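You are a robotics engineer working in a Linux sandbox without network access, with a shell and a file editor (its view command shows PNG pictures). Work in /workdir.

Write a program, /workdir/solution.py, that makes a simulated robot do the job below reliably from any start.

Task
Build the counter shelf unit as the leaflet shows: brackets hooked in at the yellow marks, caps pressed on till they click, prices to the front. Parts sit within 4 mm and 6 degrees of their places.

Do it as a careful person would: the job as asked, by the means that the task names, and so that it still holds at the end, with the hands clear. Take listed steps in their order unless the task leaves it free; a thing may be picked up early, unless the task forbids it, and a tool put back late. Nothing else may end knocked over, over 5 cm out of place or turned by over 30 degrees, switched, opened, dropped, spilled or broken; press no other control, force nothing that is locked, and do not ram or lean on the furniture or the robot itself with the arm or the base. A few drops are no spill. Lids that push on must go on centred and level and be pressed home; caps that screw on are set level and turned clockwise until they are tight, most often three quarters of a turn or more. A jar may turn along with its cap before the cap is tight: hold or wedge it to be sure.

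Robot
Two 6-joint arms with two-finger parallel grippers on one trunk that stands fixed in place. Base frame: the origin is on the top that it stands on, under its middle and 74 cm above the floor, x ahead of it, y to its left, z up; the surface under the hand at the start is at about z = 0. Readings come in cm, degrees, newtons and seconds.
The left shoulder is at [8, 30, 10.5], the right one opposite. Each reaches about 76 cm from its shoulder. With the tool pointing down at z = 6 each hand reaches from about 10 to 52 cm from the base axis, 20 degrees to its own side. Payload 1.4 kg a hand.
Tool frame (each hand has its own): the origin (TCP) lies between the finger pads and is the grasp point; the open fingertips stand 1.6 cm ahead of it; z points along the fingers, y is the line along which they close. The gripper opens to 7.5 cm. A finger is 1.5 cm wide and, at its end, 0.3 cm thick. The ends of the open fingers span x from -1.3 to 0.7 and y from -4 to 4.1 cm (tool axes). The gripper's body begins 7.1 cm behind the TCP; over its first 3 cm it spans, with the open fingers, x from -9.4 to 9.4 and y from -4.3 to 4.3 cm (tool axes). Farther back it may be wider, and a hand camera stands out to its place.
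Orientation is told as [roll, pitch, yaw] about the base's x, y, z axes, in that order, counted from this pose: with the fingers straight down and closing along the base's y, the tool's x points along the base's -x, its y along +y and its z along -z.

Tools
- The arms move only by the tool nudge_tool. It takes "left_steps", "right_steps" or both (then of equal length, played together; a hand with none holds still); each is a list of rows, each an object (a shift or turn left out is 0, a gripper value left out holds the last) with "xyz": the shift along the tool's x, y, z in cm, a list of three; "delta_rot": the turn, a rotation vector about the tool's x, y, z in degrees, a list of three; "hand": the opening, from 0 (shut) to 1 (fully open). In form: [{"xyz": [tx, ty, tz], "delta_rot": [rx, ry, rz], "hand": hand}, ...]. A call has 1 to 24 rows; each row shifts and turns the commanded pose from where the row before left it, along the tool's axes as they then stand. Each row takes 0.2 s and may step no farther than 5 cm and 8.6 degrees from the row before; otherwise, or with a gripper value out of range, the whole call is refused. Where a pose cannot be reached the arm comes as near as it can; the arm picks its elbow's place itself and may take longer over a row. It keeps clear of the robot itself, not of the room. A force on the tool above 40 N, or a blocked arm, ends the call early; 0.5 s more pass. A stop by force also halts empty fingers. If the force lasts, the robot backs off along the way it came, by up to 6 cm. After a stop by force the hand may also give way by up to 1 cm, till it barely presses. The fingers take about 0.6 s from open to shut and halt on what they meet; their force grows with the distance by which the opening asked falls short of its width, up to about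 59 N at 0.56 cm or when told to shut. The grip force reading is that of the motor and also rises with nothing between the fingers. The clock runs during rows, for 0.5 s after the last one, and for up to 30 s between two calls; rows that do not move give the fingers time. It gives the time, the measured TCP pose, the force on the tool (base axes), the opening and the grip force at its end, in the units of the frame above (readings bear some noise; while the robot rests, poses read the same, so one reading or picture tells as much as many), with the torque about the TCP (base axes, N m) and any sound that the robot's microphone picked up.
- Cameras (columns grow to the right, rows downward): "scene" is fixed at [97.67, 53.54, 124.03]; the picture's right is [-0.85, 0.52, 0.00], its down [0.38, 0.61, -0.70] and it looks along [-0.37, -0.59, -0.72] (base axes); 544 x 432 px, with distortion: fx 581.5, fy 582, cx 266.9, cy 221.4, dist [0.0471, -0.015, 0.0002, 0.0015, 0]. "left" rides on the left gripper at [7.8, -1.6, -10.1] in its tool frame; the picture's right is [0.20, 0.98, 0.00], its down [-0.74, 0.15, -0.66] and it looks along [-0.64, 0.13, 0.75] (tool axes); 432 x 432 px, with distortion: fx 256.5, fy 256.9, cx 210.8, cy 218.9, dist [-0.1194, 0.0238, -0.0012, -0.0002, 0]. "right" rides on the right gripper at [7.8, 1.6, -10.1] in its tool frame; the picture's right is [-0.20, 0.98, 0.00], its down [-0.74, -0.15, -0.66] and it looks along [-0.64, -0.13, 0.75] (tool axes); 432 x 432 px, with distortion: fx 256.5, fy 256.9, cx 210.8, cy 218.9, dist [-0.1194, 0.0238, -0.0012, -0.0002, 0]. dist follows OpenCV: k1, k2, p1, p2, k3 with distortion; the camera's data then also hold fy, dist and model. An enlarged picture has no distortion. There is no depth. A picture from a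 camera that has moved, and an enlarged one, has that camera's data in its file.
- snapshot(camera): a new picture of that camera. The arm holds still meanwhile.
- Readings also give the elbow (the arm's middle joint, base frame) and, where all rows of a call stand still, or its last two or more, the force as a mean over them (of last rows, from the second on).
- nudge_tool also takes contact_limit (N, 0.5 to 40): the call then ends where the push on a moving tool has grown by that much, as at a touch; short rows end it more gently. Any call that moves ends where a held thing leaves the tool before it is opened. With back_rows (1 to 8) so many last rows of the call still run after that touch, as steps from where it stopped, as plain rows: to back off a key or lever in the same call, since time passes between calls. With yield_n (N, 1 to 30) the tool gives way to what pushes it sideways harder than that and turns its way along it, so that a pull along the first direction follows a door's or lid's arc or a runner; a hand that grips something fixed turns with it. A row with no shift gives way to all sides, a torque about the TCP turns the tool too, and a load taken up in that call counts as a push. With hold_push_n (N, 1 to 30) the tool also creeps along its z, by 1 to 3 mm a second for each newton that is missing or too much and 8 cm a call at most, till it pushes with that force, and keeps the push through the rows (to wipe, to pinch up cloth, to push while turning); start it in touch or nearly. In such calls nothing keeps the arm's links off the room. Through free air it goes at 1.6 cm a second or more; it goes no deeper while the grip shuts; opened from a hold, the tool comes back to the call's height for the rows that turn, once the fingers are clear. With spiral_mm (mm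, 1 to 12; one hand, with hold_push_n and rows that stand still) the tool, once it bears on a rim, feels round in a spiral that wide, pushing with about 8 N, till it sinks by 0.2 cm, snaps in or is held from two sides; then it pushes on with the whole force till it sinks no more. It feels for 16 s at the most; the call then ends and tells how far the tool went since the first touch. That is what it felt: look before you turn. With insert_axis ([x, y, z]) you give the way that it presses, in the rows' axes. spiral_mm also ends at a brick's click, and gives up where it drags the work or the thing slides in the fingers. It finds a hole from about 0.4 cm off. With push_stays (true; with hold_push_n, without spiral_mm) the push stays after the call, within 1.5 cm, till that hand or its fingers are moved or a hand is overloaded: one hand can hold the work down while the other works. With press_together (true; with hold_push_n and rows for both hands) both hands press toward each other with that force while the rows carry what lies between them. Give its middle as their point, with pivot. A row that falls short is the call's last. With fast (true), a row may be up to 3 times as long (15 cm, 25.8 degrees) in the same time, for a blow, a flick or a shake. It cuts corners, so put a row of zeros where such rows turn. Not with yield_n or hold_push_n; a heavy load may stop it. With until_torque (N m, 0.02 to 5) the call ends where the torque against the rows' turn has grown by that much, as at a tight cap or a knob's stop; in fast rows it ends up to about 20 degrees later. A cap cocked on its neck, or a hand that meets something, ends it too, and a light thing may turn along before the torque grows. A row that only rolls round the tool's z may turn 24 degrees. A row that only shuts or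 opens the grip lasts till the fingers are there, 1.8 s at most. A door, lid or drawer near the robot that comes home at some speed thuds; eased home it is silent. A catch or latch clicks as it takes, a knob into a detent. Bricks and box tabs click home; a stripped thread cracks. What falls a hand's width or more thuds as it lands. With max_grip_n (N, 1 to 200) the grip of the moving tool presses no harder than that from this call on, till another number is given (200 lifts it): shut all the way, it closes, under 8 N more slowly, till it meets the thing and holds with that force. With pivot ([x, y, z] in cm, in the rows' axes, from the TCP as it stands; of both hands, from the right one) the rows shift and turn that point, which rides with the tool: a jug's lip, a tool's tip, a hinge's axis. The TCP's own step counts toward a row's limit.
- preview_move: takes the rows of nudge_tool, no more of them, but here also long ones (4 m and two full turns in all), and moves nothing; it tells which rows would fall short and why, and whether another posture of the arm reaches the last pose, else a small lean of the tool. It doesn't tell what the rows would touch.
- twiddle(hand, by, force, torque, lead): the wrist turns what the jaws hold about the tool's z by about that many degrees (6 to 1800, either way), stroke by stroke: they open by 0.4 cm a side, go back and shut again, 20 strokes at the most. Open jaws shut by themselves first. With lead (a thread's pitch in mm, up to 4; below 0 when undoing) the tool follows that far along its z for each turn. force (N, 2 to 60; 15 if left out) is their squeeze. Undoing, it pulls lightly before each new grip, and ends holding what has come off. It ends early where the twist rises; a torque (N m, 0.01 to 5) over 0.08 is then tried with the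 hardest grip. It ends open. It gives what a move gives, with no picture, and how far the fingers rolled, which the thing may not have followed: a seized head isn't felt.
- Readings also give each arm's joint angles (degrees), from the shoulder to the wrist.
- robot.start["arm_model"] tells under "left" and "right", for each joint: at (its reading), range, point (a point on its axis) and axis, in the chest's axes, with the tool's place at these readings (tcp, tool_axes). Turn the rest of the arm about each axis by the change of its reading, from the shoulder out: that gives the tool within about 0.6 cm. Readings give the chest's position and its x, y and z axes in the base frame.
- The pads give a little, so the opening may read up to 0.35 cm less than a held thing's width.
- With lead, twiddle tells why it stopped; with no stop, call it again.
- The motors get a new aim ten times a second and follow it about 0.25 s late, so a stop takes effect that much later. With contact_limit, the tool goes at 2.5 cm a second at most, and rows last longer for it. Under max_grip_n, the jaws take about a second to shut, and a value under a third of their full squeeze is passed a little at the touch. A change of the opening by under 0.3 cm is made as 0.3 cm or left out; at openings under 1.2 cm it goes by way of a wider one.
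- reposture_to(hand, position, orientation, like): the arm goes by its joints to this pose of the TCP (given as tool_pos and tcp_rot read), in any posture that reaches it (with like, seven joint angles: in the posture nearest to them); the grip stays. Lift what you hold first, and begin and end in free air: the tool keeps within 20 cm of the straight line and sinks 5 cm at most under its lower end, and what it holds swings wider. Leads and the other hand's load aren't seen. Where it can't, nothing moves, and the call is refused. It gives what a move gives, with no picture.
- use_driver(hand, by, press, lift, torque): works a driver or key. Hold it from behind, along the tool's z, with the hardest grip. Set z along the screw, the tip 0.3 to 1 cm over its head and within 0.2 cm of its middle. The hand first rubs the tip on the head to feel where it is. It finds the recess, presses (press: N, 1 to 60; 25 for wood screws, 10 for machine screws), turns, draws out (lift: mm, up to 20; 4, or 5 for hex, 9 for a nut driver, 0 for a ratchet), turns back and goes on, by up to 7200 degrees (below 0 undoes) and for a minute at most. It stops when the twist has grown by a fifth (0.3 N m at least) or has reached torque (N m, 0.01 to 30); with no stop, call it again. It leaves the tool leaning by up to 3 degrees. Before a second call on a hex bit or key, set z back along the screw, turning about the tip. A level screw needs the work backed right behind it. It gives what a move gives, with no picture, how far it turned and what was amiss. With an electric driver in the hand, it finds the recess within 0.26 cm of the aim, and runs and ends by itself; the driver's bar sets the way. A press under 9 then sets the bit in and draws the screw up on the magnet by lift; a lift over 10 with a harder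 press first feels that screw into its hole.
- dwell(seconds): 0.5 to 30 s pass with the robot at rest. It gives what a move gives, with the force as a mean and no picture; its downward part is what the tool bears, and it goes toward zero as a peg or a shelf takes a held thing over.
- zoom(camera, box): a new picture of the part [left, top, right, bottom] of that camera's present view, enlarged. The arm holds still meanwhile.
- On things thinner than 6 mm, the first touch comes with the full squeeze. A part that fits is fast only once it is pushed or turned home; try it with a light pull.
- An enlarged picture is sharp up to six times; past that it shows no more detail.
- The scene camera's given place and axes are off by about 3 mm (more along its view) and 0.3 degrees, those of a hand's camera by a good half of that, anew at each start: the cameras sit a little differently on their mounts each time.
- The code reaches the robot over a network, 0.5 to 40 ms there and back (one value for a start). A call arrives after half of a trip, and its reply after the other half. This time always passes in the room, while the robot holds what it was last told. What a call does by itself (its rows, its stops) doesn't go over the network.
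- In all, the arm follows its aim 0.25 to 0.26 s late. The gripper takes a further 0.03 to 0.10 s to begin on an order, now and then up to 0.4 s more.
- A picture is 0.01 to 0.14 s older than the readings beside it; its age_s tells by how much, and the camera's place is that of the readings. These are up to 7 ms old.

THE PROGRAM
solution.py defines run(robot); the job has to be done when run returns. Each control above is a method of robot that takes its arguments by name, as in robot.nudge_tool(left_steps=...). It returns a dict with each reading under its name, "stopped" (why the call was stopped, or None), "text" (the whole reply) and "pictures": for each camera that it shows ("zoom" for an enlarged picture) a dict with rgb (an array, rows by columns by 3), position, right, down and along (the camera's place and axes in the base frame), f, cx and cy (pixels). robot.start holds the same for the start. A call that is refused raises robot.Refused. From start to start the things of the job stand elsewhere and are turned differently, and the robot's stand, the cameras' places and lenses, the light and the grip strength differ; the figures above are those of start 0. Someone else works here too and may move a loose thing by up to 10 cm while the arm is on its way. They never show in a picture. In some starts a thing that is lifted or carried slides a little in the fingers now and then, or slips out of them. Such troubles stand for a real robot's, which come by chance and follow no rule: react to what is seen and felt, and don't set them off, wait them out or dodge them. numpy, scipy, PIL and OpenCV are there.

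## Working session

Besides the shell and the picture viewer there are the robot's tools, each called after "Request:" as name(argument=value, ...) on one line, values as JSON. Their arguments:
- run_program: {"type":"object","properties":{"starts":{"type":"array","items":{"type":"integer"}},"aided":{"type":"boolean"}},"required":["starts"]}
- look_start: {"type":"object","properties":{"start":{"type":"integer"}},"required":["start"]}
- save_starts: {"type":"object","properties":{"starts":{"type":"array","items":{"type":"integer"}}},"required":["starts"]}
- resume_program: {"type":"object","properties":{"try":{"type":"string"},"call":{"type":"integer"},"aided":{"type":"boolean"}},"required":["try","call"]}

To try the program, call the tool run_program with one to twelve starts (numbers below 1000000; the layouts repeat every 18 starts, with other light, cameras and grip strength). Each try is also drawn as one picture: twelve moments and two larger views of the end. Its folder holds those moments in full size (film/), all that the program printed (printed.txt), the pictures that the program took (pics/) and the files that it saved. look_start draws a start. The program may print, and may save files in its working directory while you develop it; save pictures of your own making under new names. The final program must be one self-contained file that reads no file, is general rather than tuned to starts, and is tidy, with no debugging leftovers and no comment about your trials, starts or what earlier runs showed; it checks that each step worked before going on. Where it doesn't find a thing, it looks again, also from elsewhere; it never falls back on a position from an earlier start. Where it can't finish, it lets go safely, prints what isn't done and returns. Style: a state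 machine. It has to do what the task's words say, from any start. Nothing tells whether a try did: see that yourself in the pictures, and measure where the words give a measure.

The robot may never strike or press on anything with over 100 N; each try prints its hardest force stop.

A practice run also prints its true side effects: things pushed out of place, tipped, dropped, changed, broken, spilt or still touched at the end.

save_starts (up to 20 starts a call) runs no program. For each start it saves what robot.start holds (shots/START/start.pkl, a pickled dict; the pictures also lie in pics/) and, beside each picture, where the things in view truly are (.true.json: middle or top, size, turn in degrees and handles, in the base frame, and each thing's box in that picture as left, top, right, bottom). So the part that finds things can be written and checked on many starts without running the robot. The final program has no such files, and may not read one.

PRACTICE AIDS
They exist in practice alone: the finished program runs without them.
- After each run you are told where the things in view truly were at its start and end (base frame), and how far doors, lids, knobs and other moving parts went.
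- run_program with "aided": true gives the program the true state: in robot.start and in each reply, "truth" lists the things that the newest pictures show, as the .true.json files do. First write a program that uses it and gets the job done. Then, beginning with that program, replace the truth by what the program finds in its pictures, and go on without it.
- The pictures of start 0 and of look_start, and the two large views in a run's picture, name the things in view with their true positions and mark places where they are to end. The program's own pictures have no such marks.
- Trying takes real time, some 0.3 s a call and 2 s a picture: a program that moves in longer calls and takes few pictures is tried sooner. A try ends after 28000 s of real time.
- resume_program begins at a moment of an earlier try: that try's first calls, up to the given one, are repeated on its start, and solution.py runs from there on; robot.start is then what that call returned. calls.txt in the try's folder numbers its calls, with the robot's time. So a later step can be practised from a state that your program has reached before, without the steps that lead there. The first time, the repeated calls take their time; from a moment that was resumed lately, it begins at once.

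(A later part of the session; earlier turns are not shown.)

```bash
cd /workdir && cat src/78_eyes.py src/80_hands.py
```

```text
# ---------------------------------------------------------------- finding and measuring things

REST = {'right': np.array([-15, -20, 80, 60, 0, 0.0]), 'left': np.array([40, -20, 80, 60, 0, 0.0])}
SURROUNDINGS = ('leaflet', 'pole', 'mount', 'clutter', 'wall')
STANCE = {'shelf': (1.44, spread(0.3, 2, 0.25, 0.1)), 'cap': (0.45, spread(0.2, 0, 0.4, 0.15))}  # height and doubt of loose parts


def corners_of(world, names):
    return np.concatenate([carry(world.pose(name), shape_of(name).bounds) for name in names])


def around(points, margin):
    return (np.reshape(points, (-1, 1, 3)) + box(*[(-margin, margin)] * 3)).reshape(-1, 3)


class Eyes(Rig):
    """What the cameras can tell of a thing."""

    def kit(self):
        return [name for name in self.world.things() if kind_of(name) not in SURROUNDINGS]

    def lies_loose(self, name):
        return name in STEPS and self.world.parent[name] is None

    def rest(self, hand):
        if np.abs(self.true_joints(hand) - REST[hand]).max() > 6:
            self.travel(hand, REST[hand])

    def doubt_arm(self, hand, size):
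        self.world.loosen(hand + ' error', size * JOINT_ERROR_SPREAD)
        self.world.loosen(hand + ' play', 2 * size * PLAY)

    def align(self, view):
        """Fit a view to the kit. For a hand's camera, that tells where the arm truly is."""
        hand = view.camera.split()[0]
        if self.kit() and hand in SIDE:
            recognise(self.world, [view], self.kit(), (), self.doubt_arm, [(hand, size) for size in (0, 0.3, 1)], 0.75)
        elif self.kit():
            recognise(self.world, [view], self.kit())

    def look(self, name, cameras, points=None, size=1.0):
        """Measure a thing anew, with those around it. It may have slid on its seat, or slid or swung between the pads."""
        world, holder = self.world, self.world.parent[name]
        points = around(corners_of(world, [name]), 1.5) if points is None else points
        views = [self.zoom(camera, points) for camera in cameras]
        others = [other for other in self.kit() if other != name]
        for other in others:
            world.loosen(other, spread(0.03, 0.05, 0.015, 0.01))

        def doubt(own, arms, swing=0):
            for hand in SIDE.keys() & cameras:
                self.doubt_arm(hand, arms)
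            if holder in SIDE:
                world.value[name] = PAD @ turn(1, swing) @ inv(PAD) @ world.value[name]
                world.loosen(name, own * np.array([0.5, 2, 0.5, 0.2, 0.02, 0.2]), world.pose(holder) @ PAD)
            else:
                world.loosen(name, own * spread(0.3, 0.5, 0.15, 0.12 if self.lies_loose(name) else 0.03))

        swings = [(3, 0, sign * swing) for swing in range(12, 97, 12) for sign in (-1, 1) if holder in SIDE]
        if not any(recognise(world, views, [name], others, doubt, guesses) for guesses in ([(size, 0), (3.5, 0), (size, 0.3)], swings)):
            raise Trouble(f'the {name} is not where it was thought to be')

    def watch(self, hand, points, way):
        """Bring a hand's camera to where it adds most to the other cameras' sight of some points, clear of the other tool's way."""
        trial, busy = copy.deepcopy(self.world), OTHER[hand]
        options = postures_to_see(trial, hand, points.mean(0), (14, 36), 2)
        gaps = np.full(len(options), 3.0)

        def suppose(arm, q):
            trial.joints[arm] = 2 * q - trial.true_joints(arm, q)

        def sight(camera):
            T, lens = trial.pose(camera + ' camera'), self.lens[camera]
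            rays = unit(points - T[:3, 3])
            seen = ~trial.hidden(T[:3, 3], points) & lens.shows(lens.pixels(carry(inv(T), points)), 20)
            return seen[:, None, None] * (np.eye(3) - rays[:, :, None] * rays[:, None])

        def haze(q):
            suppose(hand, q)
            return np.trace(inv(known + sight(hand)).sum(0))

        for T in way[::-1]:
            suppose(busy, posture(T, busy))
            gaps = np.minimum(gaps, Space(trial, hand).clearance(options, 3))
        known = 0.15 * np.eye(3) + 0.5 * (sight('scene') + sight(busy))
        for q in sorted(options[gaps > max(gaps.max() - 0.5, 1.2)][:100], key=haze)[:3]:
            with contextlib.suppress(Trouble):
                self.travel(hand, q)
                break

    def search(self, camera, members, middle, span):
        """Search one camera's view for the first of the members, on which the others ride, and take up the best match."""
        name, best = next(iter(members)), (0, None)
        height, doubt = STANCE.get(kind_of(name), (0, spread(0, 2, 0.5, 0)))
        wide = self.zoom(camera, middle + box((-span, span), (-span, span), (0,)))
        self.align(wide)
        options = likely_poses(self.world, wide, members, [at(z=height)], middle, span, 7)
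        for score, T in options:
            if score < max(0.35, 0.75 * options[0][0] * bool(best[1])):
                break
            close = self.zoom(camera, around(np.concatenate([carry(T @ home, shape_of(part).bounds) for part, home in members.items()]), 2))
            for shift in [(0, 0)] + [(-1, 0), (1, 0), (0, -1), (0, 1)] * name.startswith('shelf'):  # their board's rim lies close by
                trial = copy.deepcopy(self.world)
                for part, home in members.items():
                    trial.put(part, home, spread(0.7, 0.3, 0.05, 0.02), name)
                trial.put(name, T @ at(*shift), doubt * (1 if self.kit() else 2.5))
                share = fit(trial, [close], members)[0]
                merit = share + score / 5 + (standing_out(trial, close, name) if name in STEPS else 0)
                apart = all(norm((trial.pose(name) - trial.pose(other))[:3, 3]) > 2 for other in self.kit() if kind_of(other) == kind_of(name))
                if apart and share > (0.6 if name == 'leaflet' else 0.7) and merit > best[0]:
                    best = merit, trial
        if best[1]:
            vars(self.world).update(vars(best[1]))
        return best[1] is not None

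    def find(self, members, middle, span, tries=4):
        """Search with the scene's camera and, if that fails, with the nearer hand's from several sides."""
        hand = 'left' if middle[1] > 0 else 'right'
        for k in range(tries):
            if k:
                options = postures_to_see(self.world, hand, middle, (35, 60), floor=32)
                self.travel(hand, options[RNG.integers(len(options))])
            if any(self.search(camera, members, middle, span) for camera in ['scene'] + [hand] * bool(k)):
                return True
        return False

    def find_kit(self):
        """Find whatever is not known yet. The table beyond the rack may bear other things, so the arms keep high there."""
        world, camera = self.world, self.world.pose('scene camera')
        everywhere = camera[:3, 3] - camera[:3, 2] * camera[2, 3] / camera[2, 2], 55
        for name in ('rack', 'base', 'tray', 'shelf 1', 'shelf 2', 'cap 1', 'cap 2', 'leaflet'):
            members = {name: np.eye(4), **{part: T for part, (holder, T) in HOMES.items() if holder == name}}
            region = (carry(world.pose('tray'), (5, 5, 0)), 20) if name.startswith('cap') else everywhere
            if name not in world.value and not self.find(members, *region) and name != 'leaflet':
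                raise Trouble(f'the {name} cannot be found')
        world.put('clutter', at(*world.pose('rack')[:2, 3] + (0, 35)), np.zeros(6))

    def find_again(self, name, tries):
        """Search round a thing's last place. If it is not found, what was known of it stands."""
        world, T = self.world, self.world.pose(name)
        members = {part: inv(T) @ world.pose(part) for part in [name] + world.riders(name)}
        known = {part: world.value.pop(part) for part in members}
        try:
            return self.find(members, T[:3, 3], 14, tries)
        finally:
            world.value = {**known, **world.value}

    def take_stock(self):
        """Check that the things on the table are where they were, and find again those that are not."""
        world = self.world
        view = self.zoom('scene', corners_of(world, self.kit()))
        for name in [name for name in self.kit() if world.parent[name] is None]:
            outline = Outline(world, view, [name] + world.riders(name), 3)
            if len(outline.points) > 10:
                places, weights = view.steps_across(outline.pixels, outline.normals, 3)
                if ((weights * (np.abs(places) < 1.2)).max(1) > 0.15).mean() < 0.55:
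                    self.find_again(name, 1)


# ---------------------------------------------------------------- handling things

MATES = {'upright': box((-1.3, 1.3), (-1.4, 1.4), (0,)), 'panel': box((0,), (-10, 10), (0,)), 'cap': box((0,), (0,), (0,)),
         'bracket': box((-1,), (0,), (-0.5, -3.5)), 'shelf': box((-4, 4), (-11, 11), (0,)), 'rail': box((0,), (-11, 11), (-2.6,))}
EFFORTS = ((0, 0), (0.4, 0.2), (0.6, 0.35), (0.7, 0.5), (1.5, 0.3), (3, 0.3))  # newtons of push, and width of feeling round
GRIP_TORQUE = 10  # N cm that the pads bear before a part swings between them
DRAG = {'base': 13, 'rack': 4}
RELIEF = {'base': 11 * UP, 'rack': 0 * UP}  # the hand bears part of the heavy base's weight


class Hands(Eyes):
    """What the hands can do with a thing."""

    def reach(self, hand, name, grasp, opening=None):
        """Bring the fingers to a thing, looking at it on the way."""
        world = self.world
        self.grip(hand, GRASPS[kind_of(name)].opening(grasp) if opening is None else opening)
        approach = inv(world.pose(name)) @ Space(world, hand).way_out(world.pose(name) @ grasp)
        self.travel(hand, posture(world.pose(name) @ approach, hand))
        for share in (0.45, None):
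            self.look(name, [hand] + ['scene'] * bool(share), size=0.7)
            if share:
                self.settle(hand, world.pose(name) @ between(grasp, approach, share), within=0.12)
        aims = [world.pose(name) @ grasp @ at(y=side) for side in (0, -0.25, 0.25)]
        room = Space(world, hand, ignore=[name]).clearance(posture(np.array(aims), hand), 0.7)
        self.glide(hand, aims[room.argmax()])

    def holds(self, hand, name, grasp):
        width = GRASPS[kind_of(name)].width(grasp)
        return max(width - 0.4, 0.1) < self.world.opening[hand] < width + 0.3

    def take_hold(self, hand, name, grasp):
        self.grip(hand, 0)
        if not self.holds(hand, name, grasp):
            raise Trouble(f'the {hand} hand did not get the {name}')

    def let_go(self, hand):
        """Stop pushing, open and draw back."""
        if self.push[hand].any():
            self.glide(hand, self.world.pose(hand))
        self.grip(hand, min(1.3 * self.world.opening[hand] + 1.3, 7.5))
        self.glide(hand, Space(self.world, hand).way_out(self.world.pose(hand)))

    def slide(self, hand, name, way):
        """Slide a thing over the table through these poses, pushing as hard as its friction turns out to need."""
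        world, shape, drag = self.world, shape_of(name), DRAG[name]
        hold, feet = inv(world.pose(name)) @ world.pose(hand), shape.bounds[::2]
        for goal in way:
            for _ in range(6):
                moves = carry(goal, feet) - carry(world.pose(name), feet)
                if norm(moves).max() < 1.0:
                    break
                push = np.mean([force_at(foot, drag * unit(move)) for foot, move in zip(carry(goal, feet), moves)], 0)
                self.glide(hand, goal @ hold, push=push + force_at((goal @ hold @ PAD)[:3, 3], RELIEF[name]))
                T = flat(world.pose(hand) @ inv(hold))
                world.value[name] = at(*((world.pose(hand) - T @ hold) @ PAD)[:2, 3]) @ T
                lag = ((carry(goal, feet) - carry(world.pose(name), feet)) * unit(moves)).sum(1).mean()
                drag = np.clip(drag + 1.5 * lag, 1, DRAG[name] + 10)
            else:
                raise Trouble(f'the {name} does not slide')
        world.loosen(name, spread(0, 2, 0.5, 0))

    def slider(self, name, way, poses):
        """The hand and grasp that take a thing farthest along a way, and how many of its poses they reach."""
        world, options = self.world, []
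        moving = [name] + world.riders(name)
        forces = DRAG[name] * unit(np.diff([T[:3, 3] for T in way], axis=0)) + RELIEF[name]
        for hand in SIDE:
            body = Space(world, hand, 5, self.kit() + ['leaflet'], alone=True, floor=-10)
            room = Space(world, hand, 5, moving, alone=True).room((np.array(way)[:, None] @ poses)[:, :, None])
            room[0] = GRASPS[name].room(world, hand, name, way[:1], poses)[0]
            orders = np.array([strained(hand, T @ poses, force) for T, force in zip(way, [forces[0], *forces])])
            strain = np.abs(orders - posture(np.array(way)[:, None] @ poses, hand)).max(-1)
            fine = np.minimum.accumulate((room > 0.4) & (strain < MOST_STRAIN) & [body.clearance(q) > 0.2 for q in orders])
            merit = fine.sum(0) + ((0.4 * room - 0.1 * strain) * fine).sum(0) / fine.sum(0).clip(1)
            options.append((merit.max(), hand, poses[merit.argmax()], fine.sum(0)[merit.argmax()]))
        _, hand, grasp, count = max(options)
        if count < 2:
            raise Trouble(f'no hand can slide the {name}')
        self.rest(OTHER[hand])
        return hand, grasp, count

    def tool_way(self, name):
        return way_of(self.world, name) @ inv(self.world.value[name])

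    def misses(self, name, goal):
        """How far each of a part's mating points is from where it would be at the goal."""
        mates = MATES[kind_of(name)]
        return carry(goal, mates) - carry(self.world.pose(name), mates)

    def feel(self, name, goal, direction, force, width):
        """Push the held part on while it circles round the goal, outward and back in, so that it finds a gap or comes unstuck."""
        hand, hold = self.world.parent[name], inv(self.world.value[name])
        mates = carry(goal, MATES[kind_of(name)])
        middle, k = mates.mean(0), np.arange(1, 21)
        sides = np.c_[np.cos(0.9 * k), np.sin(0.9 * k)] @ [goal[:3, 1], np.cross(direction, goal[:3, 1])] * np.sin(k * np.pi / 20)[:, None]
        twists = 2.5 * width * norm(sides) * np.sin(1.45 * k)
        poses = [at(*middle) @ screw(np.r_[twist * direction, width * side]) @ at(*-middle) @ goal @ hold for twist, side in zip(twists, sides)]
        self.follow(hand, posture(np.array(poses), hand), [force_at(middle, force * (direction + 0.5 * side)) for side in sides], 0.5)

    def advance(self, name, start, end):
        """Work the held part along a straight leg of its way, with more effort where it sticks."""
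        world = self.world
        hand, hold = world.parent[name], inv(world.value[name])
        length, direction, level = norm((end - start)[:3, 3]), unit((end - start)[:3, 3]), 0
        levers = np.cross(carry(inv(hold @ PAD), MATES[kind_of(name)]), direction @ (end @ hold)[:3, :3])[:, 1]

        def short():
            return (self.misses(name, end) @ direction).max()

        for _ in range(40):
            before = short()
            if before < 0.2 + 0.06 * level or level == len(EFFORTS):
                break
            stride = 0.15 if level else np.clip(length - before - 1, 0.45, 3)
            goal = at(*-direction * max(before - stride, 0)) @ end
            if level:
                force, width = EFFORTS[level]
                self.feel(name, goal, direction, min(force, GRIP_TORQUE / max(np.abs(levers).max(), 1)), width)
            else:
                self.glide(hand, goal @ hold, 0.08, shake=1.0)
            level = level + 1 if before - short() < max(0.7 * min(stride, before) - 0.15, 0.15 + 0.1 * bool(level)) else 0

    def set_down(self, hand, name, origin):
        """Put a held part back where it came from or, failing that, on a free part of the table."""
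        world = self.world
        spots = [at(*RNG.uniform((15, -60), (40, 30)), -shape_of(name).low[2]) @ turn(2, RNG.uniform(0, 360)) for _ in range(2000)]
        ways = np.array([[at(z=z) @ T @ inv(world.value[name]) for z in (LIFT[kind_of(name)], 0.1)] for T in [origin] + spots])
        room = np.r_[10 * Space(world, hand, ignore=[name]).room(ways[:1]), Space(world, hand, floor=-0.5).room(ways[1:])]
        if room.max() > 0.1:
            self.travel(hand, posture(ways[room.argmax(), 0], hand))
            self.settle(hand, ways[room.argmax(), 0])
            self.advance(name, *ways[room.argmax()] @ world.value[name])
        world.put(name, world.pose(name), spread(1, 1, 0.1, 0.1))
        self.let_go(hand)
```

```bash
cd /workdir && cat src/85_job.py
```

```text
# ---------------------------------------------------------------- the job

SLACK = 1.0  # between the shut fingers and what they are about to shove
RACK_SHOVES = Grasps('rack', 0, pinches([(-13.5, 1.5, 1.7)], (0,), range(20, 61, 10))).poses
BASE_SHOVES = Grasps('base', 0, pinches([(8.8 + SLACK, 0, 1.7)], (90, 270), range(-30, 31, 10))).poses
PRESSES = {'upright': (4, 8), 'panel': (2,), 'cap': (10, 18, 23, 28, 33), 'bracket': (3, 6), 'shelf': (2,), 'rail': (4, 8)}  # newtons
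GUIDED = ('upright', 'panel')  # once entered, these slide home by their own weight
CAMERAS = ('left', 'right', 'scene')
MOST_VISITS = 9  # to one state for one part


class Job(Hands):
    """The state machine: each state does one step and gives the next state."""

    def __init__(self, robot):
        super().__init__(robot)
        self.todo, self.faults, self.visits = list(STEPS), [], collections.Counter()
        self.stage = 'survey'  # the state to go on from after trouble
        self.way_back = []  # tool poses that lead a part out of its seat
        self.spots = []  # where on its bearer a part that was let go may be
        self.rack_home = self.origin = self.outlook = self.meeting = None
        for name, T in (('pole', at()), ('wall', at()), *(('mount ' + hand, flat(mount(hand))) for hand in SIDE)):
            self.world.put(name, T, np.zeros(6))

    def attempt(self, state):
        self.visits[state.__name__] += 1
        if self.visits[state.__name__] > MOST_VISITS:
            return self.give_up
        try:
            return state()
        except Trouble as trouble:
            print(f'{state.__name__}: {trouble}')
            return self.recover

    def survey(self):
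        """Raise the arms, pointing at the scene's camera so that they hide least, and find the kit."""
        world = self.world
        for hand in SIDE:
            raised = np.r_[np.clip(posture(at(*world.pose('scene camera')[:3, 3]), hand)[0], -60, 60), REST[hand][1:]]
            self.anchor(hand, world.joints[hand] + (0, -6, 0, 0, 0, 0))
            self.drive(hand, [np.r_[world.joints[hand][0], raised[1:]], raised])
        self.find_kit()
        for names in (self.kit(), ['rack'], ['base'], ['tray'], ['shelf 1', 'shelf 2']):
            self.align(self.zoom('scene', corners_of(world, names)))
        return self.calibrate

    def calibrate(self):
        """Learn each arm's errors by looking at the kit from different postures."""
        world, self.stage = self.world, 'calibrate'
        for hand in SIDE:
            self.rest(OTHER[hand])
            seen = [self.true_joints(hand)]
            for _ in range(4):
                options = postures_to_see(world, hand, corners_of(world, ['rack'] + ['base'] * (hand == 'right')).mean(0), (30, 50))
                seen.append(options[cdist(options, seen).min(1).argsort()[len(options) // 2]])
                self.travel(hand, seen[-1])
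                self.align(self.snapshot(hand))
        self.rest(hand)
        self.take_stock()
        self.rack_home = world.pose('rack')
        return self.clear_way

    def clear_way(self):
        """Shove the rack forward, if the base cannot pass it."""
        world, self.stage = self.world, 'clear_way'
        shift, _ = way_to_site(world)
        if shift > 0:
            way = [world.pose('rack') @ at(x) for x in np.linspace(0, shift + 1.5, shift // 2 + 2)]
            hand, shove, _ = self.slider('rack', way, RACK_SHOVES)
            self.reach(hand, 'rack', shove, 0)
            self.slide(hand, 'rack', way[1:])
            self.let_go(hand)
            self.rest(hand)
            self.look('rack', ['scene'])
            return self.clear_way
        return self.move_base

    def move_base(self):
        """Drag the base by its ridge to where both arms reach it."""
        world = self.world
        if norm(corners_of(world, ['base']) - carry(SITE, SHAPES['base'].bounds)).max() < 2:
            return self.back_up
        way = [world.pose('base')] + way_to_site(world)[1]
        hand, grasp, count = self.slider('base', way, GRASPS['base'].poses)
        self.reach(hand, 'base', grasp)
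        self.take_hold(hand, 'base', grasp)
        self.slide(hand, 'base', way[1:count])
        self.let_go(hand)
        self.look('base', [hand, 'scene'])
        return self.move_base

    def back_up(self):
        """Shove the base back with both hands, till the rack will have room near its old place."""
        world, self.stage = self.world, 'back_up'
        site = at(max(carry(self.rack_home, SHAPES['rack'].bounds)[:, 0].min() - SHAPES['base'].high[0] + 2.5, 14.3))
        if (corners_of(world, ['base']) - carry(site, SHAPES['base'].bounds))[:, 0].max() < 0.7 or self.visits['back_up'] > 3:
            return self.pick
        ways, drags = {}, dict.fromkeys(SIDE, 8.0)
        for hand in SIDE:
            poses = at(y=11.5 * SIDE[hand]) @ BASE_SHOVES
            room = Space(world, hand, 0, ['base'], alone=True).room(np.array([world.pose('base'), at(-4) @ site]) @ poses[:, None])
            shove = poses[np.argmax(room - SIDE[hand] * poses[:, 1, 2])]
            self.reach(hand, 'base', shove, 0)
            ways[hand] = at((site @ shove - world.pose(hand))[0, 3] - SLACK - 0.25 * (1 + self.visits['back_up'])) @ world.pose(hand)
        for hand in list(SIDE) * 14:
            left_over = (world.pose(hand) - ways[hand])[0, 3]
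            if left_over > 0.2:
                goal = at(max(left_over - 1.2, 0)) @ ways[hand]
                self.glide(hand, goal, push=force_at((goal @ PAD)[:3, 3], (-drags[hand], 0, 0)))
                drags[hand] = np.clip(drags[hand] + 2 * (world.pose(hand) - goal)[0, 3], 7, 16)
        world.put('base', at(y=world.pose('base')[1, 3]) @ site, spread(0, 2, 0.5, 0))
        for hand in SIDE:
            self.let_go(hand)
        self.look('base', [hand, 'scene'])
        return self.back_up

    def pick(self):
        """Take up whichever of the like parts is easiest to bring to the next place."""
        world, name = self.world, self.todo[0]
        self.take_stock()
        self.stage, self.outlook, options = 'pick', Outlook(world, name, 50 * min(self.visits['pick'], 4)), []
        for other, hand in itertools.product(self.todo, SIDE):
            if kind_of(other) == kind_of(name):
                costs = cramp(room_to_pick(world, hand, other)[0]) + self.outlook.costs[hand]
                options.append((costs.min(), other, hand, costs.argmin()))
        cost, other, hand, k = min(options)
        if np.isinf(cost):
            raise Trouble(f'no hand can take the {name}')
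        world.swap(name, other)
        grasp = self.outlook.grasps.poses[k]
        self.rest(OTHER[hand])
        grasp = room_to_pick(world, hand, name, grasp[None])[1][0] @ grasp
        self.reach(hand, name, grasp)
        self.take_hold(hand, name, grasp)
        self.origin = world.pose(name)
        world.put(name, inv(grasp), np.zeros(6), hand)
        lifted = at(z=LIFT[kind_of(name)]) @ world.pose(hand)
        self.glide(hand, lifted, 0.15, shake=1.0)
        self.settle(hand, lifted, within=0.5)
        if norm((world.pose(hand) - lifted)[:3, 3]) > 0.8:
            raise Trouble(f'the {name} does not come free')
        return self.bring

    def bring(self):
        """See how the part sits in the hand, and whether that hand can fit it."""
        world, name = self.world, self.todo[0]
        hand = world.parent[name]
        self.look(name, [hand, 'scene'])
        hold = inv(world.value[name])[None]
        grasps, costs = self.outlook.passes(hand, hold, 200)
        if cramp(room_to_fit(world, hand, name, hold)[0]) < costs.min():
            return self.offer
        for k in np.argsort(costs[0])[:12]:
            meeting = meeting_pose(world, name, grasps[k]) if np.isfinite(costs[0, k]) else None
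            if meeting is not None:
                self.meeting = meeting, grasps[k]
                return self.hand_over
        self.set_down(hand, name, self.origin)
        return self.pick

    def hand_over(self):
        world, name, (meeting, grasp) = self.world, self.todo[0], self.meeting
        giver, taker = world.parent[name], OTHER[world.parent[name]]
        self.rest(taker)
        self.travel(giver, posture(meeting @ inv(world.value[name]), giver))
        self.reach(taker, name, grasp)
        self.take_hold(taker, name, grasp)
        world.put(name, inv(grasp), np.zeros(6), taker)
        self.let_go(giver)
        return self.bring

    def offer(self):
        """Hold the part just before its place, with the other hand's camera looking on, and correct by sight."""
        world, name = self.world, self.todo[0]
        hand, mates = world.parent[name], MATES[kind_of(name)]
        self.rest(OTHER[hand])
        twist = room_to_fit(world, hand, name, inv(world.value[name])[None])[1][0]
        world.put(name, world.value[name] @ inv(twist), np.zeros(6), hand)
        self.travel(hand, posture(Space(world, hand).way_out(self.tool_way(name)[0], 2.5), hand))
        self.watch(OTHER[hand], around(carry(way_of(world, name)[0], mates), 0.7), self.tool_way(name))
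        for bearer in {'base', *STEPS[name][0]}:
            world.loosen(bearer, spread(0.1, 0.3, 0.06, 0.02))
        for k in range(6):
            self.look(name, CAMERAS, around(carry(way_of(world, name)[0], mates), 4 if k else 7), 0.3 if k else 1)
            if k and norm(self.misses(name, way_of(world, name)[0])).max() < 0.12 + 0.04 * k:
                break
            if room_to_fit(world, hand, name, inv(world.value[name])[None])[0] < -0.15:
                raise Trouble(f'the {name} has shifted in the hand')
            self.settle(hand, self.tool_way(name)[0], carry(world.value[name], mates))
        return self.enter

    def enter(self):
        """Work the part into the mouth of its seat, and see that it is in."""
        world, name = self.world, self.todo[0]
        self.way_back, self.clicked = [self.tool_way(name)[0]], False
        self.advance(name, *way_of(world, name)[:2])
        self.look(name, CAMERAS, around(carry(world.pose(name), MATES[kind_of(name)]), 4), 0.5)
        if norm(self.misses(name, way_of(world, name)[1])).max() > 0.6 and not self.clicked:
            raise Trouble(f'the {name} does not go in')
        self.way_back.append(self.tool_way(name)[1])
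        return self.seat

    def seat(self):
        """Take the part to its seat and press it home, a cap till it clicks."""
        world, name = self.world, self.todo[0]
        hand, T = world.parent[name], self.tool_way(name)[-1]
        if kind_of(name) in GUIDED:
            self.stage = 'release'
        if not name.startswith('cap'):
            self.advance(name, *way_of(world, name)[1:])
        if norm((world.pose(hand) - T)[:3, 3]) < 1.5:
            for force in PRESSES[kind_of(name)]:
                if not self.clicked:
                    self.glide(hand, T, 0.02, shake=1.0, push=force_at((T @ PAD)[:3, 3], -force * UP))
            self.glide(hand, T)
        if not self.clicked and self.stage != 'release':
            self.look(name, CAMERAS)
            if name.startswith('cap') or not sits_right(world, name, 1.5):
                raise Trouble(f'the {name} is not home')
        return self.release

    def release(self):
        world, name = self.world, self.todo[0]
        hand, bearers = world.parent[name], STEPS[name][0]
        parent = bearers[0] if len(bearers) == 1 else 'base'
        self.stage, self.way_back = 'inspect', []
        self.spots = [inv(world.pose(parent)) @ T for T in (way_of(world, name)[-1], world.pose(name))]
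        world.put(name, self.spots[1], np.zeros(6), parent)
        self.let_go(hand)
        return self.inspect

    def inspect(self):
        """See whether the part sits right, now that it is let go."""
        world, name = self.world, self.todo[0]
        for spot in self.spots:
            with contextlib.suppress(Trouble):
                world.put(name, spot, spread(1, 1, 0.1, 0.2), world.parent[name])
                self.look(name, CAMERAS)
                break
        else:
            raise Trouble(f'the {name} is not on its seat')
        if not sits_right(world, name):
            return self.retake
        self.todo.pop(0)
        self.visits.clear()
        self.stage = 'pick' if self.todo else 'return_rack'
        return getattr(self, self.stage)

    def retake(self):
        """Take hold again of a part that is not quite home."""
        world, name = self.world, self.todo[0]
        grasps, way = GRASPS[kind_of(name)], [world.pose(name), way_of(world, name)[-1]]
        rooms = {hand: grasps.room(world, hand, name, way) for hand in SIDE}
        _, hand, k = min((cost, hand, k) for hand in SIDE for k, cost in enumerate(cramp(rooms[hand][0]) + grasps.flaw))
        grasp = rooms[hand][1][k] @ grasps.poses[k]
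        self.rest(OTHER[hand])
        self.reach(hand, name, grasp)
        self.take_hold(hand, name, grasp)
        world.put(name, inv(world.pose(hand)) @ world.pose(name), np.zeros(6), hand)
        self.stage, self.way_back = 'pick', list(self.tool_way(name)[:2])
        return self.seat

    def return_rack(self):
        """Slide the rack back towards its old place, as far as the base lets it."""
        world = self.world
        self.take_stock()
        start = world.pose('rack')
        spots = np.array([self.rack_home @ at(x) for x in np.arange(0, 15, 0.2)])
        goal = spots[np.argmax([ground_gap(world.pose('base'), SHAPES['rack'], T) > 0 for T in spots])]
        if norm((start - self.rack_home)[:3, 3]) < 3 or norm((start - goal)[:3, 3]) < 0.7 or self.visits['return_rack'] > 3:
            return self.finish
        way = [between(start, goal @ at(-0.8), share) for share in np.linspace(0, 1, int(norm((start - goal)[:3, 3]) / 2) + 2)]
        hand, grasp, count = self.slider('rack', way, GRASPS['rack'].poses)
        self.reach(hand, 'rack', grasp)
        self.take_hold(hand, 'rack', grasp)
        self.slide(hand, 'rack', way[1:count])
        self.let_go(hand)
        self.look('rack', [hand, 'scene'])
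        return self.return_rack

    def finish(self):
        self.stage = 'finish'
        for hand in SIDE:
            self.rest(hand)
        if norm((self.world.pose('rack') - self.rack_home)[:3, 3]) > 5:
            self.faults.append('the rack is not back in its place')

    def recover(self):
        """After trouble: get the hands free, see what has changed, and go on from a safe state."""
        world, carrying = self.world, False
        if self.stage == 'release' or self.clicked and self.way_back:
            return self.release
        for hand in SIDE:
            for name in world.riders(hand):
                if not self.holds(hand, name, inv(world.value[name])):
                    world.put(name, world.pose(name), np.zeros(6))
                    self.way_back = []
            if not world.riders(hand) and Space(world, hand).clearance(self.true_joints(hand)) < 2:
                self.let_go(hand)
            while world.riders(hand) and self.way_back:
                self.glide(hand, self.way_back.pop(), 0.1, shake=1.0)
            carrying = carrying or world.riders(hand)
        if carrying:
            return self.bring
        if self.stage != 'survey':
            for hand in SIDE:
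                self.rest(hand)
            self.take_stock()
        if self.stage == 'pick' and self.lies_loose(self.todo[0]) and not self.find_again(self.todo[0], 4):
            return self.give_up
        return getattr(self, self.stage)

    def give_up(self):
        """Put down what is held and draw the hands clear."""
        for hand in SIDE:
            for name in self.world.riders(hand):
                with contextlib.suppress(Trouble):
                    self.set_down(hand, name, self.origin)
            with contextlib.suppress(Trouble):
                self.let_go(hand)
                self.rest(hand)


def run(robot):
    job = Job(robot)
    state = job.survey
    while state:
        state = job.attempt(state)
    faults = job.faults + [f'the {name} is not fitted' for name in job.todo]
    print('Not done: ' + '; '.join(faults) if faults else 'The shelf unit is built.')
```

```bash
cd /workdir && cat src/50_plan.py src/70_grasp.py src/72_pass.py src/75_site.py; ./sol "resume=('043_start36',239),stop=lambda j,s:s=='pick' and j.todo[0]=='panel 3'"; cat lg tr v
```

```text
# ---------------------------------------------------------------- keeping clear

CORNERS = {1: 1.4, 2: 0.8, 3: 0.3}  # how far the links' corners stand out of their balls


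def fill_with_balls(shape, T):
    """Balls that fill a shape in the pose T."""
    balls = []
    for low, high in shape.blocks:
        radius = (high - low).min() / 2
        rows = [np.linspace(a + radius, b - radius, int((b - a - 2 * radius) / 1.8 + 1.99)) for a, b in zip(low, high)]
        balls += [(*centre, radius) for centre in carry(T, box(*rows))]
    return np.array(balls)


class Space:
    """The room as one arm meets it, with what that hand carries. Alone, it meets only the other arm's shoulder."""

    def __init__(self, world, hand, opening=None, ignore=(), alone=False, floor=0):
        self.hand, self.floor = hand, floor
        self.balls = arm_balls(hand, world.opening[hand] if opening is None else opening)
        self.balls[6][:, 3] -= (1 - norm(self.balls[6][:, :3]) / 10).clip(0, 0.8)  # the fingertips need less room
        names = [name for name in world.things() if name not in ignore]
        load = [fill_with_balls(shape_of(name), world.value[name]) for name in names if world.parent[name] == hand]
        self.balls[6] = np.concatenate([self.balls[6]] + load)
        self.corners = np.concatenate([np.full(len(balls), CORNERS.get(link, 0)) for link, balls in self.balls.items()])
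        self.things = [(shape_of(name), world.pose(name)) for name in names if world.parent[name] != hand]
        centres, radii = world.arm(OTHER[hand])
        self.other = (centres[:1], radii[:1] + 2) if alone else (centres, radii + (radii > 2))

    def clearance(self, q, enough=2.5):
        """The least gap, up to enough, for each of the postures; three degrees to a joint's limit count as a cm."""
        q = np.atleast_2d(q)
        centres, radii = place_balls(self.balls, link_poses(q, self.hand))
        upper, gripper = len(self.balls[1]), len(self.balls[6])
        own = norm(centres[:, :upper:2, None] - centres[:, None, -gripper:]) - radii[:upper:2, None] - radii[-gripper:]
        radii = radii + self.corners
        gaps = np.minimum(centres[..., 2] - radii - self.floor, enough)
        lows, highs = np.moveaxis(centres, 2, 0) - radii - enough, np.moveaxis(centres, 2, 0) + radii + enough

        def close_to(points, margin=0):
            return np.nonzero(((lows < points.max(0)[:, None, None] + margin) & (highs > points.min(0)[:, None, None] - margin)).all(0))

        for shape, T in self.things:
            near = close_to(carry(T, shape.extent))
            if len(near[0]):
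                gaps[near] = np.minimum(gaps[near], shape.distance(carry(inv(T), centres[near])) - radii[near[1]])
        near = close_to(self.other[0], self.other[1].max())
        if len(near[0]):
            gaps[near] = np.minimum(gaps[near], (cdist(centres[near], self.other[0]) - self.other[1]).min(1) - radii[near[1]])
        return np.minimum.reduce([gaps[:, 2:].min(1), own.min((1, 2)) - 0.5, joint_margin(q) / 3])

    def room(self, ways, enough=2.5):
        """The least gap along each of the ways; a way is a row of tool poses."""
        q = posture(ways, self.hand)
        gaps = np.minimum(joint_margin(q).min(-1) / 3, enough)
        for k in range(q.shape[-2]):
            live = gaps > 0
            if live.any():
                gaps[live] = np.minimum(gaps[live], self.clearance(q[live][:, k], enough))
        return gaps

    def way_out(self, T, length=5.0):
        """The end of the clearest straight way back from the tool pose T."""
        back, side = -T[:3, 2], T[:3, 0]
        directions = unit(np.array([back, back + UP, UP] + [back + share * side for share in (-2, -1, -0.5, 0.5, 1, 2)]))
        shares = np.linspace(0.1, 1, 8)
        ways = np.array([[at(*d * length * share) @ T for share in shares] for d in directions])
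        gaps = self.clearance(posture(ways, self.hand).reshape(-1, 6)).reshape(len(ways), -1)
        return ways[np.argmax(gaps.min(1).round(1) + 0.3 * gaps[:, -1].round(1) + 0.1 * gaps.mean(1)), -1]

    def route(self, start, goal, wanted=2.5):
        """Postures from start to goal with straight, clear ways between them, or None."""
        ends = np.array([start, goal])
        at_ends = self.clearance(ends) - 0.15

        def advance(a, b):
            way = np.linspace(a, b, int(np.abs(b - a).max() / 2) + 2)
            need = np.minimum((at_ends + 0.04 * np.abs(way[:, None] - ends).max(2)).min(1), wanted)
            for k in range(0, len(way), 16):
                blocked = np.flatnonzero(self.clearance(way[k:k + 16], wanted) < need[k:k + 16])
                if len(blocked):
                    return way[max(k + blocked[0] - 2, 0)], False
            return b, True

        if advance(start, goal)[1]:
            return [start, goal]
        trees = [[(start, None)], [(goal, None)]]
        for attempt in range(1200):
            aim = (ends[attempt // 2 % 2] + RNG.normal(size=6) * RNG.choice([10, 25, 50])).clip(LOW + 6, HIGH - 6)
            for tree in trees[::1 if attempt % 2 else -1]:
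                node = min(tree, key=lambda n: norm(n[0] - aim))
                aim, arrived = advance(node[0], aim)
                if not arrived and norm(aim - node[0]) < 1:
                    break
                tree.append((aim, node))
            if arrived:
                break
        else:
            return None
        path = []
        for node in (trees[1][-1][1], trees[0][-1]):
            while node:
                path.append(node[0])
                node = node[1]
            path.reverse()
        for _ in range(60):
            if len(path) < 3:
                break
            i, j = sorted(RNG.choice(len(path) - 1, 2, replace=False))
            a, b = (path[k] + RNG.random() * (path[k + 1] - path[k]) for k in (i, j))
            if advance(a, b)[1]:
                path[i + 1:j + 1] = [a, b]
        return path


def postures_to_see(world, hand, target, distances, room=3.3, floor=0):
    """Free postures in which the hand's camera has the target in view between these distances."""
    count = 80000
    cameras = random_turns(count)
    seen = unit(RNG.uniform((-0.5, -0.5, 1), (0.5, -0.1, 1), (count, 3))) * RNG.uniform(*distances, (count, 1))
    cameras[:, :3, 3] = target - np.einsum('nij,nj->ni', cameras[:, :3, :3], seen)
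    q = posture(cameras @ inv(HAND_CAMERA[hand]), hand)
    q = q[np.argsort(-np.minimum(joint_margin(q), 100 - np.abs(q[:, 0])).clip(None, 12))[:600]]
    gaps = Space(world, hand).clearance(q, 4) + np.minimum(tool_pose(q, hand)[:, 2, 3] - floor, 0)
    return q[gaps > min(gaps.max() - 0.7, room)]


# ---------------------------------------------------------------- where the parts go and how to hold them

def hook_way(z):
    return [(3.0, 0, z + 0.9), (1.15, 0, z + 0.9), (1.3, 0, z)]


# In the leaflet's order: what bears each part, and its way in the bearers' axes: in free air, just entered, seated.
UPRIGHTS = ('upright 1', 'upright 2')
STEPS = {
    **{f'upright {k + 1}': (('base',), [(-6.2, y, 5.7), (-6.2, y, 3.2), (-6.2, y, 0.6)]) for k, y in enumerate((-11, 11))},
    **{f'panel {k + 1}': (UPRIGHTS, [(-0.76, 0, 26.6), (-0.76, 0, 24.4), (-0.76, 0, 4.48 + 7 * k)]) for k in range(3)},
    **{f'cap {k + 1}': ((UPRIGHTS[k],), [(0, 0, 27.5), (0, 0, 26.15), (0, 0, 26)]) for k in range(2)},
}
for tier, height in ((1, 10.26), (2, 22.26)):
    STEPS.update({f'bracket {2 * tier - 1 + k}': ((UPRIGHTS[k],), hook_way(height)) for k in range(2)})
    STEPS[f'shelf {tier}'] = (f'bracket {2 * tier - 1}', f'bracket {2 * tier}'), [(5.55, 0, 1.6), (5.35, 0, 0.1), (5.33, 0, 0)]
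    STEPS[f'rail {tier}'] = (f'shelf {tier}',), [(4.98, 0, 5.6), (4.98, 0, 3.7), (4.98, 0, 3.35)]

LIFT = {'upright': 6, 'panel': 7.5, 'cap': 3, 'bracket': 4, 'shelf': 4, 'rail': 4}
WIDTHS = {'base': (4.5, 27, 5), 'rack': (25, 5, 4), 'upright': (2.6, 2.8, 27), 'panel': (0.3, 20.4, 7), 'cap': (2.95, 2.95, 1.5),
          'bracket': (12, 0.3, 2.14), 'shelf': (0.25, 0.25, 0.25), 'rail': (0.92, 23.6, 2.6)}  # between the pads, along each axis
SYMMETRY = {'panel': (0, 180), 'cap': range(0, 360, 15)}


def way_of(world, name):
    """The poses that a part goes through to its seat, as its bearers now stand."""
    bearers, offsets = STEPS[name]
    poses = [world.pose(bearer) for bearer in bearers]
    if len(poses) == 1:
        return np.array([poses[0] @ at(*offset) for offset in offsets])
    ends = zip(carry(poses[0], offsets), carry(poses[1], offsets))
    return np.array([axes_pose((a + b) / 2, np.cross(unit(b - a), UP), unit(b - a), UP) for a, b in ends])


def sits_right(world, name, leeway=1.0):
    miss = unscrew(inv(way_of(world, name)[-1]) @ world.pose(name))
    return norm(miss[3:]) < 0.35 * leeway and norm(miss[:2 if name.startswith('cap') else 3]) < 5 * leeway


PAD = at(0.1, 0, 0.9)  # the middle of the pads, in the tool's axes


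def pinches(points, yaws, tilts, roll=0):
    return [(*point, roll, yaw, tilt) for point in points for yaw in yaws for tilt in tilts]


class Grasps:
    """Tool poses in a part's axes: the pads at a point, the fingers rolled about x, turned about z and then tilted."""

    def __init__(self, kind, best, rows):
        shape, rows = SHAPES[kind], np.array(rows, float)
        poses = turn(0, rows[:, 3]) @ turn(2, rows[:, 4]) @ turn(1, -rows[:, 5]) @ DOWN
        poses[:, :3, 3] = rows[:, :3]
        self.kind, self.turns, poses = kind, turn(2, np.array(SYMMETRY.get(kind, [0]))), poses @ inv(PAD)
        bodies = [hand_balls('right', self.opening(T))[:-2 * len(FINGER)] for T in poses]
        clear = [(shape.distance(carry(T, body[:, :3])) - body[:, 3]).min() > 0.5 for T, body in zip(poses, bodies)]
        self.poses, self.rows = poses[clear], rows[clear]
        self.flaw = 0.004 * norm(self.rows[:, :3] - best) ** 2 + 0.0005 * np.abs(self.rows[:, 5]) + 0.003 * self.rows[:, 3]

    def width(self, grasps):
        return np.array(WIDTHS[self.kind])[np.abs(grasps[..., :3, 1]).argmax(-1)]

    def opening(self, grasps):
        return np.clip(1.3 * self.width(grasps) + 0.8, 1.5, 7.5)

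    def room(self, world, hand, name, way, poses=None):
        """For each grasp, the room that the arm has along a way of the part, and the part's best turn about its own axis."""
        poses = self.poses if poses is None else poses
        gaps, openings = np.zeros((len(poses), len(self.turns))), self.opening(poses)
        for opening in set(openings):
            ways = np.array(way) @ self.turns[:, None] @ poses[openings == opening, None, None]
            gaps[openings == opening] = Space(world, hand, opening, [name], alone=True).room(ways)
        return gaps.max(1), self.turns[gaps.argmax(1)]


ALL_ROUND = range(-180, 180, 10)
GRASPS = {kind: Grasps(kind, *family) for kind, family in {
    'base': ((-6.24, 0, 3.7), pinches([(-6.24, y, 3.7) for y in (-11.5, -8, -4, 0, 4, 8, 11.5)], (90, 270), range(-60, 61, 10))),
    'rack': ((0, 8.17, 3.3), pinches([(x, 8.17, 3.3) for x in range(-9, 10, 3)], (0, 180), range(-30, 31, 15))),
    'upright': ((0, 0, 12), pinches([(0, 0, z) for z in (10, 14, 18, 22)], (0, 90, 180, 270), range(-110, 111, 10))),
    'panel': ((0, 0, 5.7), pinches([(0, y, 5.7) for y in np.r_[-7.5:-5.5:0.25, -5:9]], (270,), range(-60, 71, 5))),
    'cap': ((0, 0, 1), pinches([(0, 0, 1.0)], (0,), range(-45, 61, 5))),
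    'bracket': ((5, 0, -2), pinches([(x, 0, -0.8) for x in (2.5, 4, 6, 7, 8, 9, 10)] + [(2.5, 0, -2.5), (4, 0, -2.5), (5.3, 0, -2.4),
                                    (6.5, 0, -2), (2, 0, -4.2)], (0, 180), ALL_ROUND) + pinches([(10.7, 0, -0.47)], (0, 180), ALL_ROUND, 90)),
    'shelf': ((4.98, 0, 1.4), pinches([(4.98, y, 1.4) for y in range(-8, 9, 2)], (90, 270), range(-50, 66, 5))),
    'rail': ((0, 0, 0), pinches([(0, y, -0.2) for y in range(-8, 9, 2)], (90, 270), range(-50, 66, 5))),
}.items()}


def room_to_fit(world, hand, name, poses=None):
    start, entered, seat = way_of(world, name)
    way = [start] + [between(seat, entered, share) for share in np.arange(0, 1, 8 / norm((seat - entered)[:3, 3]))]
    return GRASPS[kind_of(name)].room(world, hand, name, way, poses)


def room_to_pick(world, hand, name, poses=None):
    T = world.pose(name)
    return GRASPS[kind_of(name)].room(world, hand, name, [T, at(z=LIFT[kind_of(name)]) @ T], poses)


# ---------------------------------------------------------------- passing a part from hand to hand

PASSING_COST = 0.3


def cramp(room):
    """The cost of working with so little room."""
    return np.where(room > 0.1, np.exp(-2 * np.maximum(room, 0)), np.inf)


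def passing_costs(grasps, hand, own, others):
    """The cost of passing a part from each of this hand's grasps to each of the other hand's."""
    mine, theirs = ([place_balls({0: hand_balls(h, grasps.opening(T))}, [T]) for T in poses]
                    for h, poses in ((hand, own), (OTHER[hand], others)))
    centres, radii = map(np.concatenate, zip(*mine))
    gaps = [((cdist(centres, balls[0]) - balls[1]).min(1) - radii).reshape(len(own), -1).min(1) for balls in theirs]
    return cramp(np.array(gaps).T - 0.3) + PASSING_COST


class Outlook:
    """For each hand and grasp, the cost of bringing a part to its seat with up to two passes between the hands."""

    def __init__(self, world, name, breadth):
        self.grasps = GRASPS[kind_of(name)]
        self.costs = {hand: cramp(room_to_fit(world, hand, name)[0]) + self.grasps.flaw for hand in SIDE}
        for _ in range(2):
            self.costs = {hand: np.minimum(costs, self.passes(hand, self.grasps.poses, breadth)[1].min(1) + self.grasps.flaw)
                          for hand, costs in self.costs.items()}

    def passes(self, hand, own, count):
        """The other hand's best grasps, and the cost of going on by them from each of these."""
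        best = np.argsort(self.costs[OTHER[hand]] + RNG.uniform(0, 0.3, len(self.grasps.poses)))[:count]
        turns = self.grasps.turns[:2]
        others = np.concatenate(turns[:, None] @ self.grasps.poses[best])
        return others, passing_costs(self.grasps, hand, own, others) + np.tile(self.costs[OTHER[hand]][best], len(turns))


def meeting_pose(world, name, grasp):
    """A pose of the held part, in free air, at which the other hand can take it by that grasp, or None."""
    giver, grasps, count = world.parent[name], GRASPS[kind_of(name)], 40000
    poses, middles = random_turns(count), RNG.uniform((20, -25, 14), (50, 25, 50), (count, 3))
    poses[:, :3, 3] = middles - poses[:, :3, :3] @ shape_of(name).middle
    holds = {giver: inv(world.value[name]), OTHER[giver]: grasp}
    ways = {hand: poses[:, None] @ np.array([T, T @ at(z=-5)]) for hand, T in holds.items()}
    ease = np.min([joint_margin(posture(way, hand)).min(1) for hand, way in ways.items()], 0)
    best = np.argsort(0.2 * middles[:, 2] - np.minimum(ease, 20))[:200]
    room = np.min([Space(world, hand, grasps.opening(holds[hand]), [name] * (hand != giver), alone=True).room(way[best], 4)
                   for hand, way in ways.items()], 0)
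    for k in best[room > max(room.max() - 1, 1.5)]:
        (a, a_radii), (b, b_radii) = (
            place_balls(arm_balls(hand, grasps.opening(holds[hand])), link_poses(posture(way[k, 0], hand), hand)) for hand, way in ways.items())
        both = a_radii[:, None] + b_radii
        if (cdist(a, b) - both - 1.5 * (both > 5)).min() > 0.3:
            return poses[k]
    return None


# ---------------------------------------------------------------- where to build

SITE = at(20)  # midway between the arms, where both reach all of the unit


def ground_gap(poses, shape, T):
    """The gap on the table between the base, in each of these poses, and a shape in the pose T."""
    own, other = box(*zip(SHAPES['base'].low[:2], SHAPES['base'].high[:2]), (0,)), carry(T, shape.bounds)
    gaps = []
    for frame in (poses, np.broadcast_to(flat(T), poses.shape)):
        a, b = (inv(frame) @ P @ np.c_[points, np.ones(len(points))].T for P, points in ((poses, own), (np.eye(4), other)))
        gaps.append(np.maximum(a.min(-1) - b.max(-1), b.min(-1) - a.max(-1))[..., :2].max(-1))
    return np.max(gaps, 0)


def cheapest_cells(tolls, start, goal):
    """The cheapest chain of neighbouring cells through a grid of tolls, or None."""
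    steps = box(*[(-1, 0, 1)] * 3).astype(int)
    costs = np.full(tolls.shape, 1e9)
    costs[goal] = 0
    for _ in range(sum(tolls.shape)):
        costs = np.minimum(costs, tolls + grey_erosion(costs, structure=-norm(steps).reshape(3, 3, 3)))
    costs, cells = np.pad(costs, 1, constant_values=1e9), [np.array(start)]
    while tuple(cells[-1]) != goal:
        ahead = costs[tuple((cells[-1] + steps + 1).T)] + norm(steps)
        if ahead.min() > 1e8:
            return None
        cells.append(cells[-1] + steps[ahead.argmin()])
    return cells


def way_to_site(world):
    """How far the rack must give, and the poses by which the base then slides to its site."""
    start, rack = world.pose('base'), world.pose('rack')
    yaws = np.linspace(yaw_of(start), 0, int(abs(yaw_of(start)) / 3) + 2)
    xs, ys = np.arange(19.5, max(start[0, 3] + 5, 25), 0.5), np.linspace(1.2 * start[1, 3], 0, int(abs(start[1, 3]) * 1.6) + 2)
    poses = np.array([[at(x, y) for y in ys] for x in xs]) @ turn(2, yaws)[:, None, None]
    fixed = np.min([ground_gap(poses, shape_of(name), world.pose(name)) - name.startswith('mount') for name in world.things()
                    if not {name, world.parent[name]} & {'base', 'rack', 'wall'}], 0)
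    goal = (len(yaws) - 1, np.abs(xs - SITE[0, 3]).argmin(), len(ys) - 1)
    for margin, shift in itertools.product((1.0, 0.2), range(14)):
        gaps = np.minimum(fixed, ground_gap(poses, SHAPES['rack'], rack @ at(shift)))
        needed = np.minimum(margin, np.minimum(norm(poses[..., :2, 3] - start[:2, 3]) - 2, norm(poses[..., :2, 3] - poses[goal][:2, 3])) / 8)
        cells = cheapest_cells(np.where(gaps > needed, 6 / gaps.clip(0.1, 3), 1e9),
                               (0, np.abs(xs - start[0, 3]).argmin(), np.abs(ys - start[1, 3]).argmin()), goal)
        if cells:
            return shift, [poses[tuple(cell)] for cell in cells[:0:-3][::-1]]
    raise Trouble('there is no room to slide the base')
#!/bin/bash
# usage: lg [run]  prints the log
d=$(ls -d /workdir/runs/${1}* | tail -1); echo $d; cut -c1-220 $d/log.txt
#!/bin/bash
# usage: tr run  prints troubles
for d in /workdir/runs/${1}*; do echo "## $(basename $d)"; awk '/^==/{s=$2" "$4" "$5} /^[a-zA-Z]/||/^  !/||/search/{ if(!/search/||s!~/^0 /) if (!/heard: snap/) print s": "$0}' $d/log.txt | tr -d "[]'" | cut -c1-${3:-170} | head -n ${2:-25}; done
#!/usr/bin/env python
import sys,glob
sys.path.insert(0,'/workdir/dev')
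from PIL import Image
import numpy as np
d=glob.glob('/workdir/runs/%s*'%sys.argv[1])[0];ims=[]
for a in sys.argv[2:]:
    f=sorted(glob.glob(f'{d}/v{int(a):03d}*.jpg'))[0] if a.isdigit() else sorted(glob.glob(f'{d}/{a}*'))[0]
    ims.append(Image.open(f).convert('RGB'))
x=y=h=0;pos=[]
for i in ims:
    if x and x+i.width>1750: x=0;y+=h;h=0
    pos.append((x,y));x+=i.width;h=max(h,i.height)
W=Image.new('RGB',(max(p[0]+i.width for p,i in zip(pos,ims)),y+h))
for p,i in zip(pos,ims): W.paste(i,p)
s=min(1,(1.1e6/W.width/W.height)**.5);W.resize((int(W.width*s),int(W.height*s)),Image.LANCZOS).save('/workdir/tmp/a.png')
```

Request:
resume_program(try="043_start36", call=239, aided=true)

```text
start 36: the program ran to its end; ended at 489 s after 110 calls; force stops 0; side effects: none; picture: runs/049_start36/film.png
truly, at the start (base frame, cm): shelf unit base middle [32.8, -36.5, 2.6], turned 90.0 degrees; slotted upright middle [43.5, -1.8, 13.9], turned 90.0 degrees; slotted upright middle [33.5, -1.8, 13.9], turned 90.0 degrees; back panel middle [41.5, -18.9, 3.9], turned 180.0 degrees; back panel middle [41.5, -15.6, 3.9], turned 180.0 degrees; back panel middle [41.5, -12.3, 3.9], turned 180.0 degrees; shelf bracket middle [50.9, -48.2, 3.5], turned 90.0 degrees; shelf bracket middle [50.9, -44.0, 3.5], turned 90.0 degrees; small shelf middle [41.5, -71.7, 2.3], turned 180.0 degrees; price rail middle [41.5, -9.0, 1.7], turned -180.0 degrees; shelf bracket middle [50.9, -39.8, 3.5], turned 90.0 degrees; shelf bracket middle [50.9, -35.6, 3.5], turned 90.0 degrees; small shelf middle [41.5, -59.3, 2.3], turned -180.0 degrees; price rail middle [41.5, -5.8, 1.7], turned -180.0 degrees; post cap middle [52.5, -31.6, 1.3], turned 1.0 degrees; post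 cap middle [47.6, -26.4, 1.3], turned -16.0 degrees
truly, at the end (base frame, cm): shelf unit base middle [19.7, -1.2, 2.6], turned 89.0 degrees; slotted upright middle [13.4, -12.1, 14.1], turned 89.0 degrees; slotted upright middle [13.6, 9.9, 14.1], turned 89.0 degrees; back panel middle [48.6, -18.4, 3.9], turned -179.0 degrees; back panel middle [12.7, -1.1, 15.6], turned -90.0 degrees; back panel middle [12.7, -1.2, 8.6], turned -91.0 degrees; shelf bracket middle [50.9, -48.2, 3.5], turned 90.0 degrees; shelf bracket middle [50.9, -44.0, 3.5], turned 90.0 degrees; small shelf middle [41.5, -71.7, 2.3], turned 180.0 degrees; price rail middle [48.4, -8.5, 1.7], turned -179.0 degrees; shelf bracket middle [50.9, -39.8, 3.5], turned 90.0 degrees; shelf bracket middle [50.9, -35.6, 3.5], turned 90.0 degrees; small shelf middle [41.5, -59.3, 2.3], turned -180.0 degrees; price rail middle [48.3, -5.3, 1.7], turned -179.0 degrees; post cap middle [52.5, -31.6, 1.3], turned 1.0 degrees; post cap middle [47.6, -26.4, 1.3], turned -16.0 degrees
```

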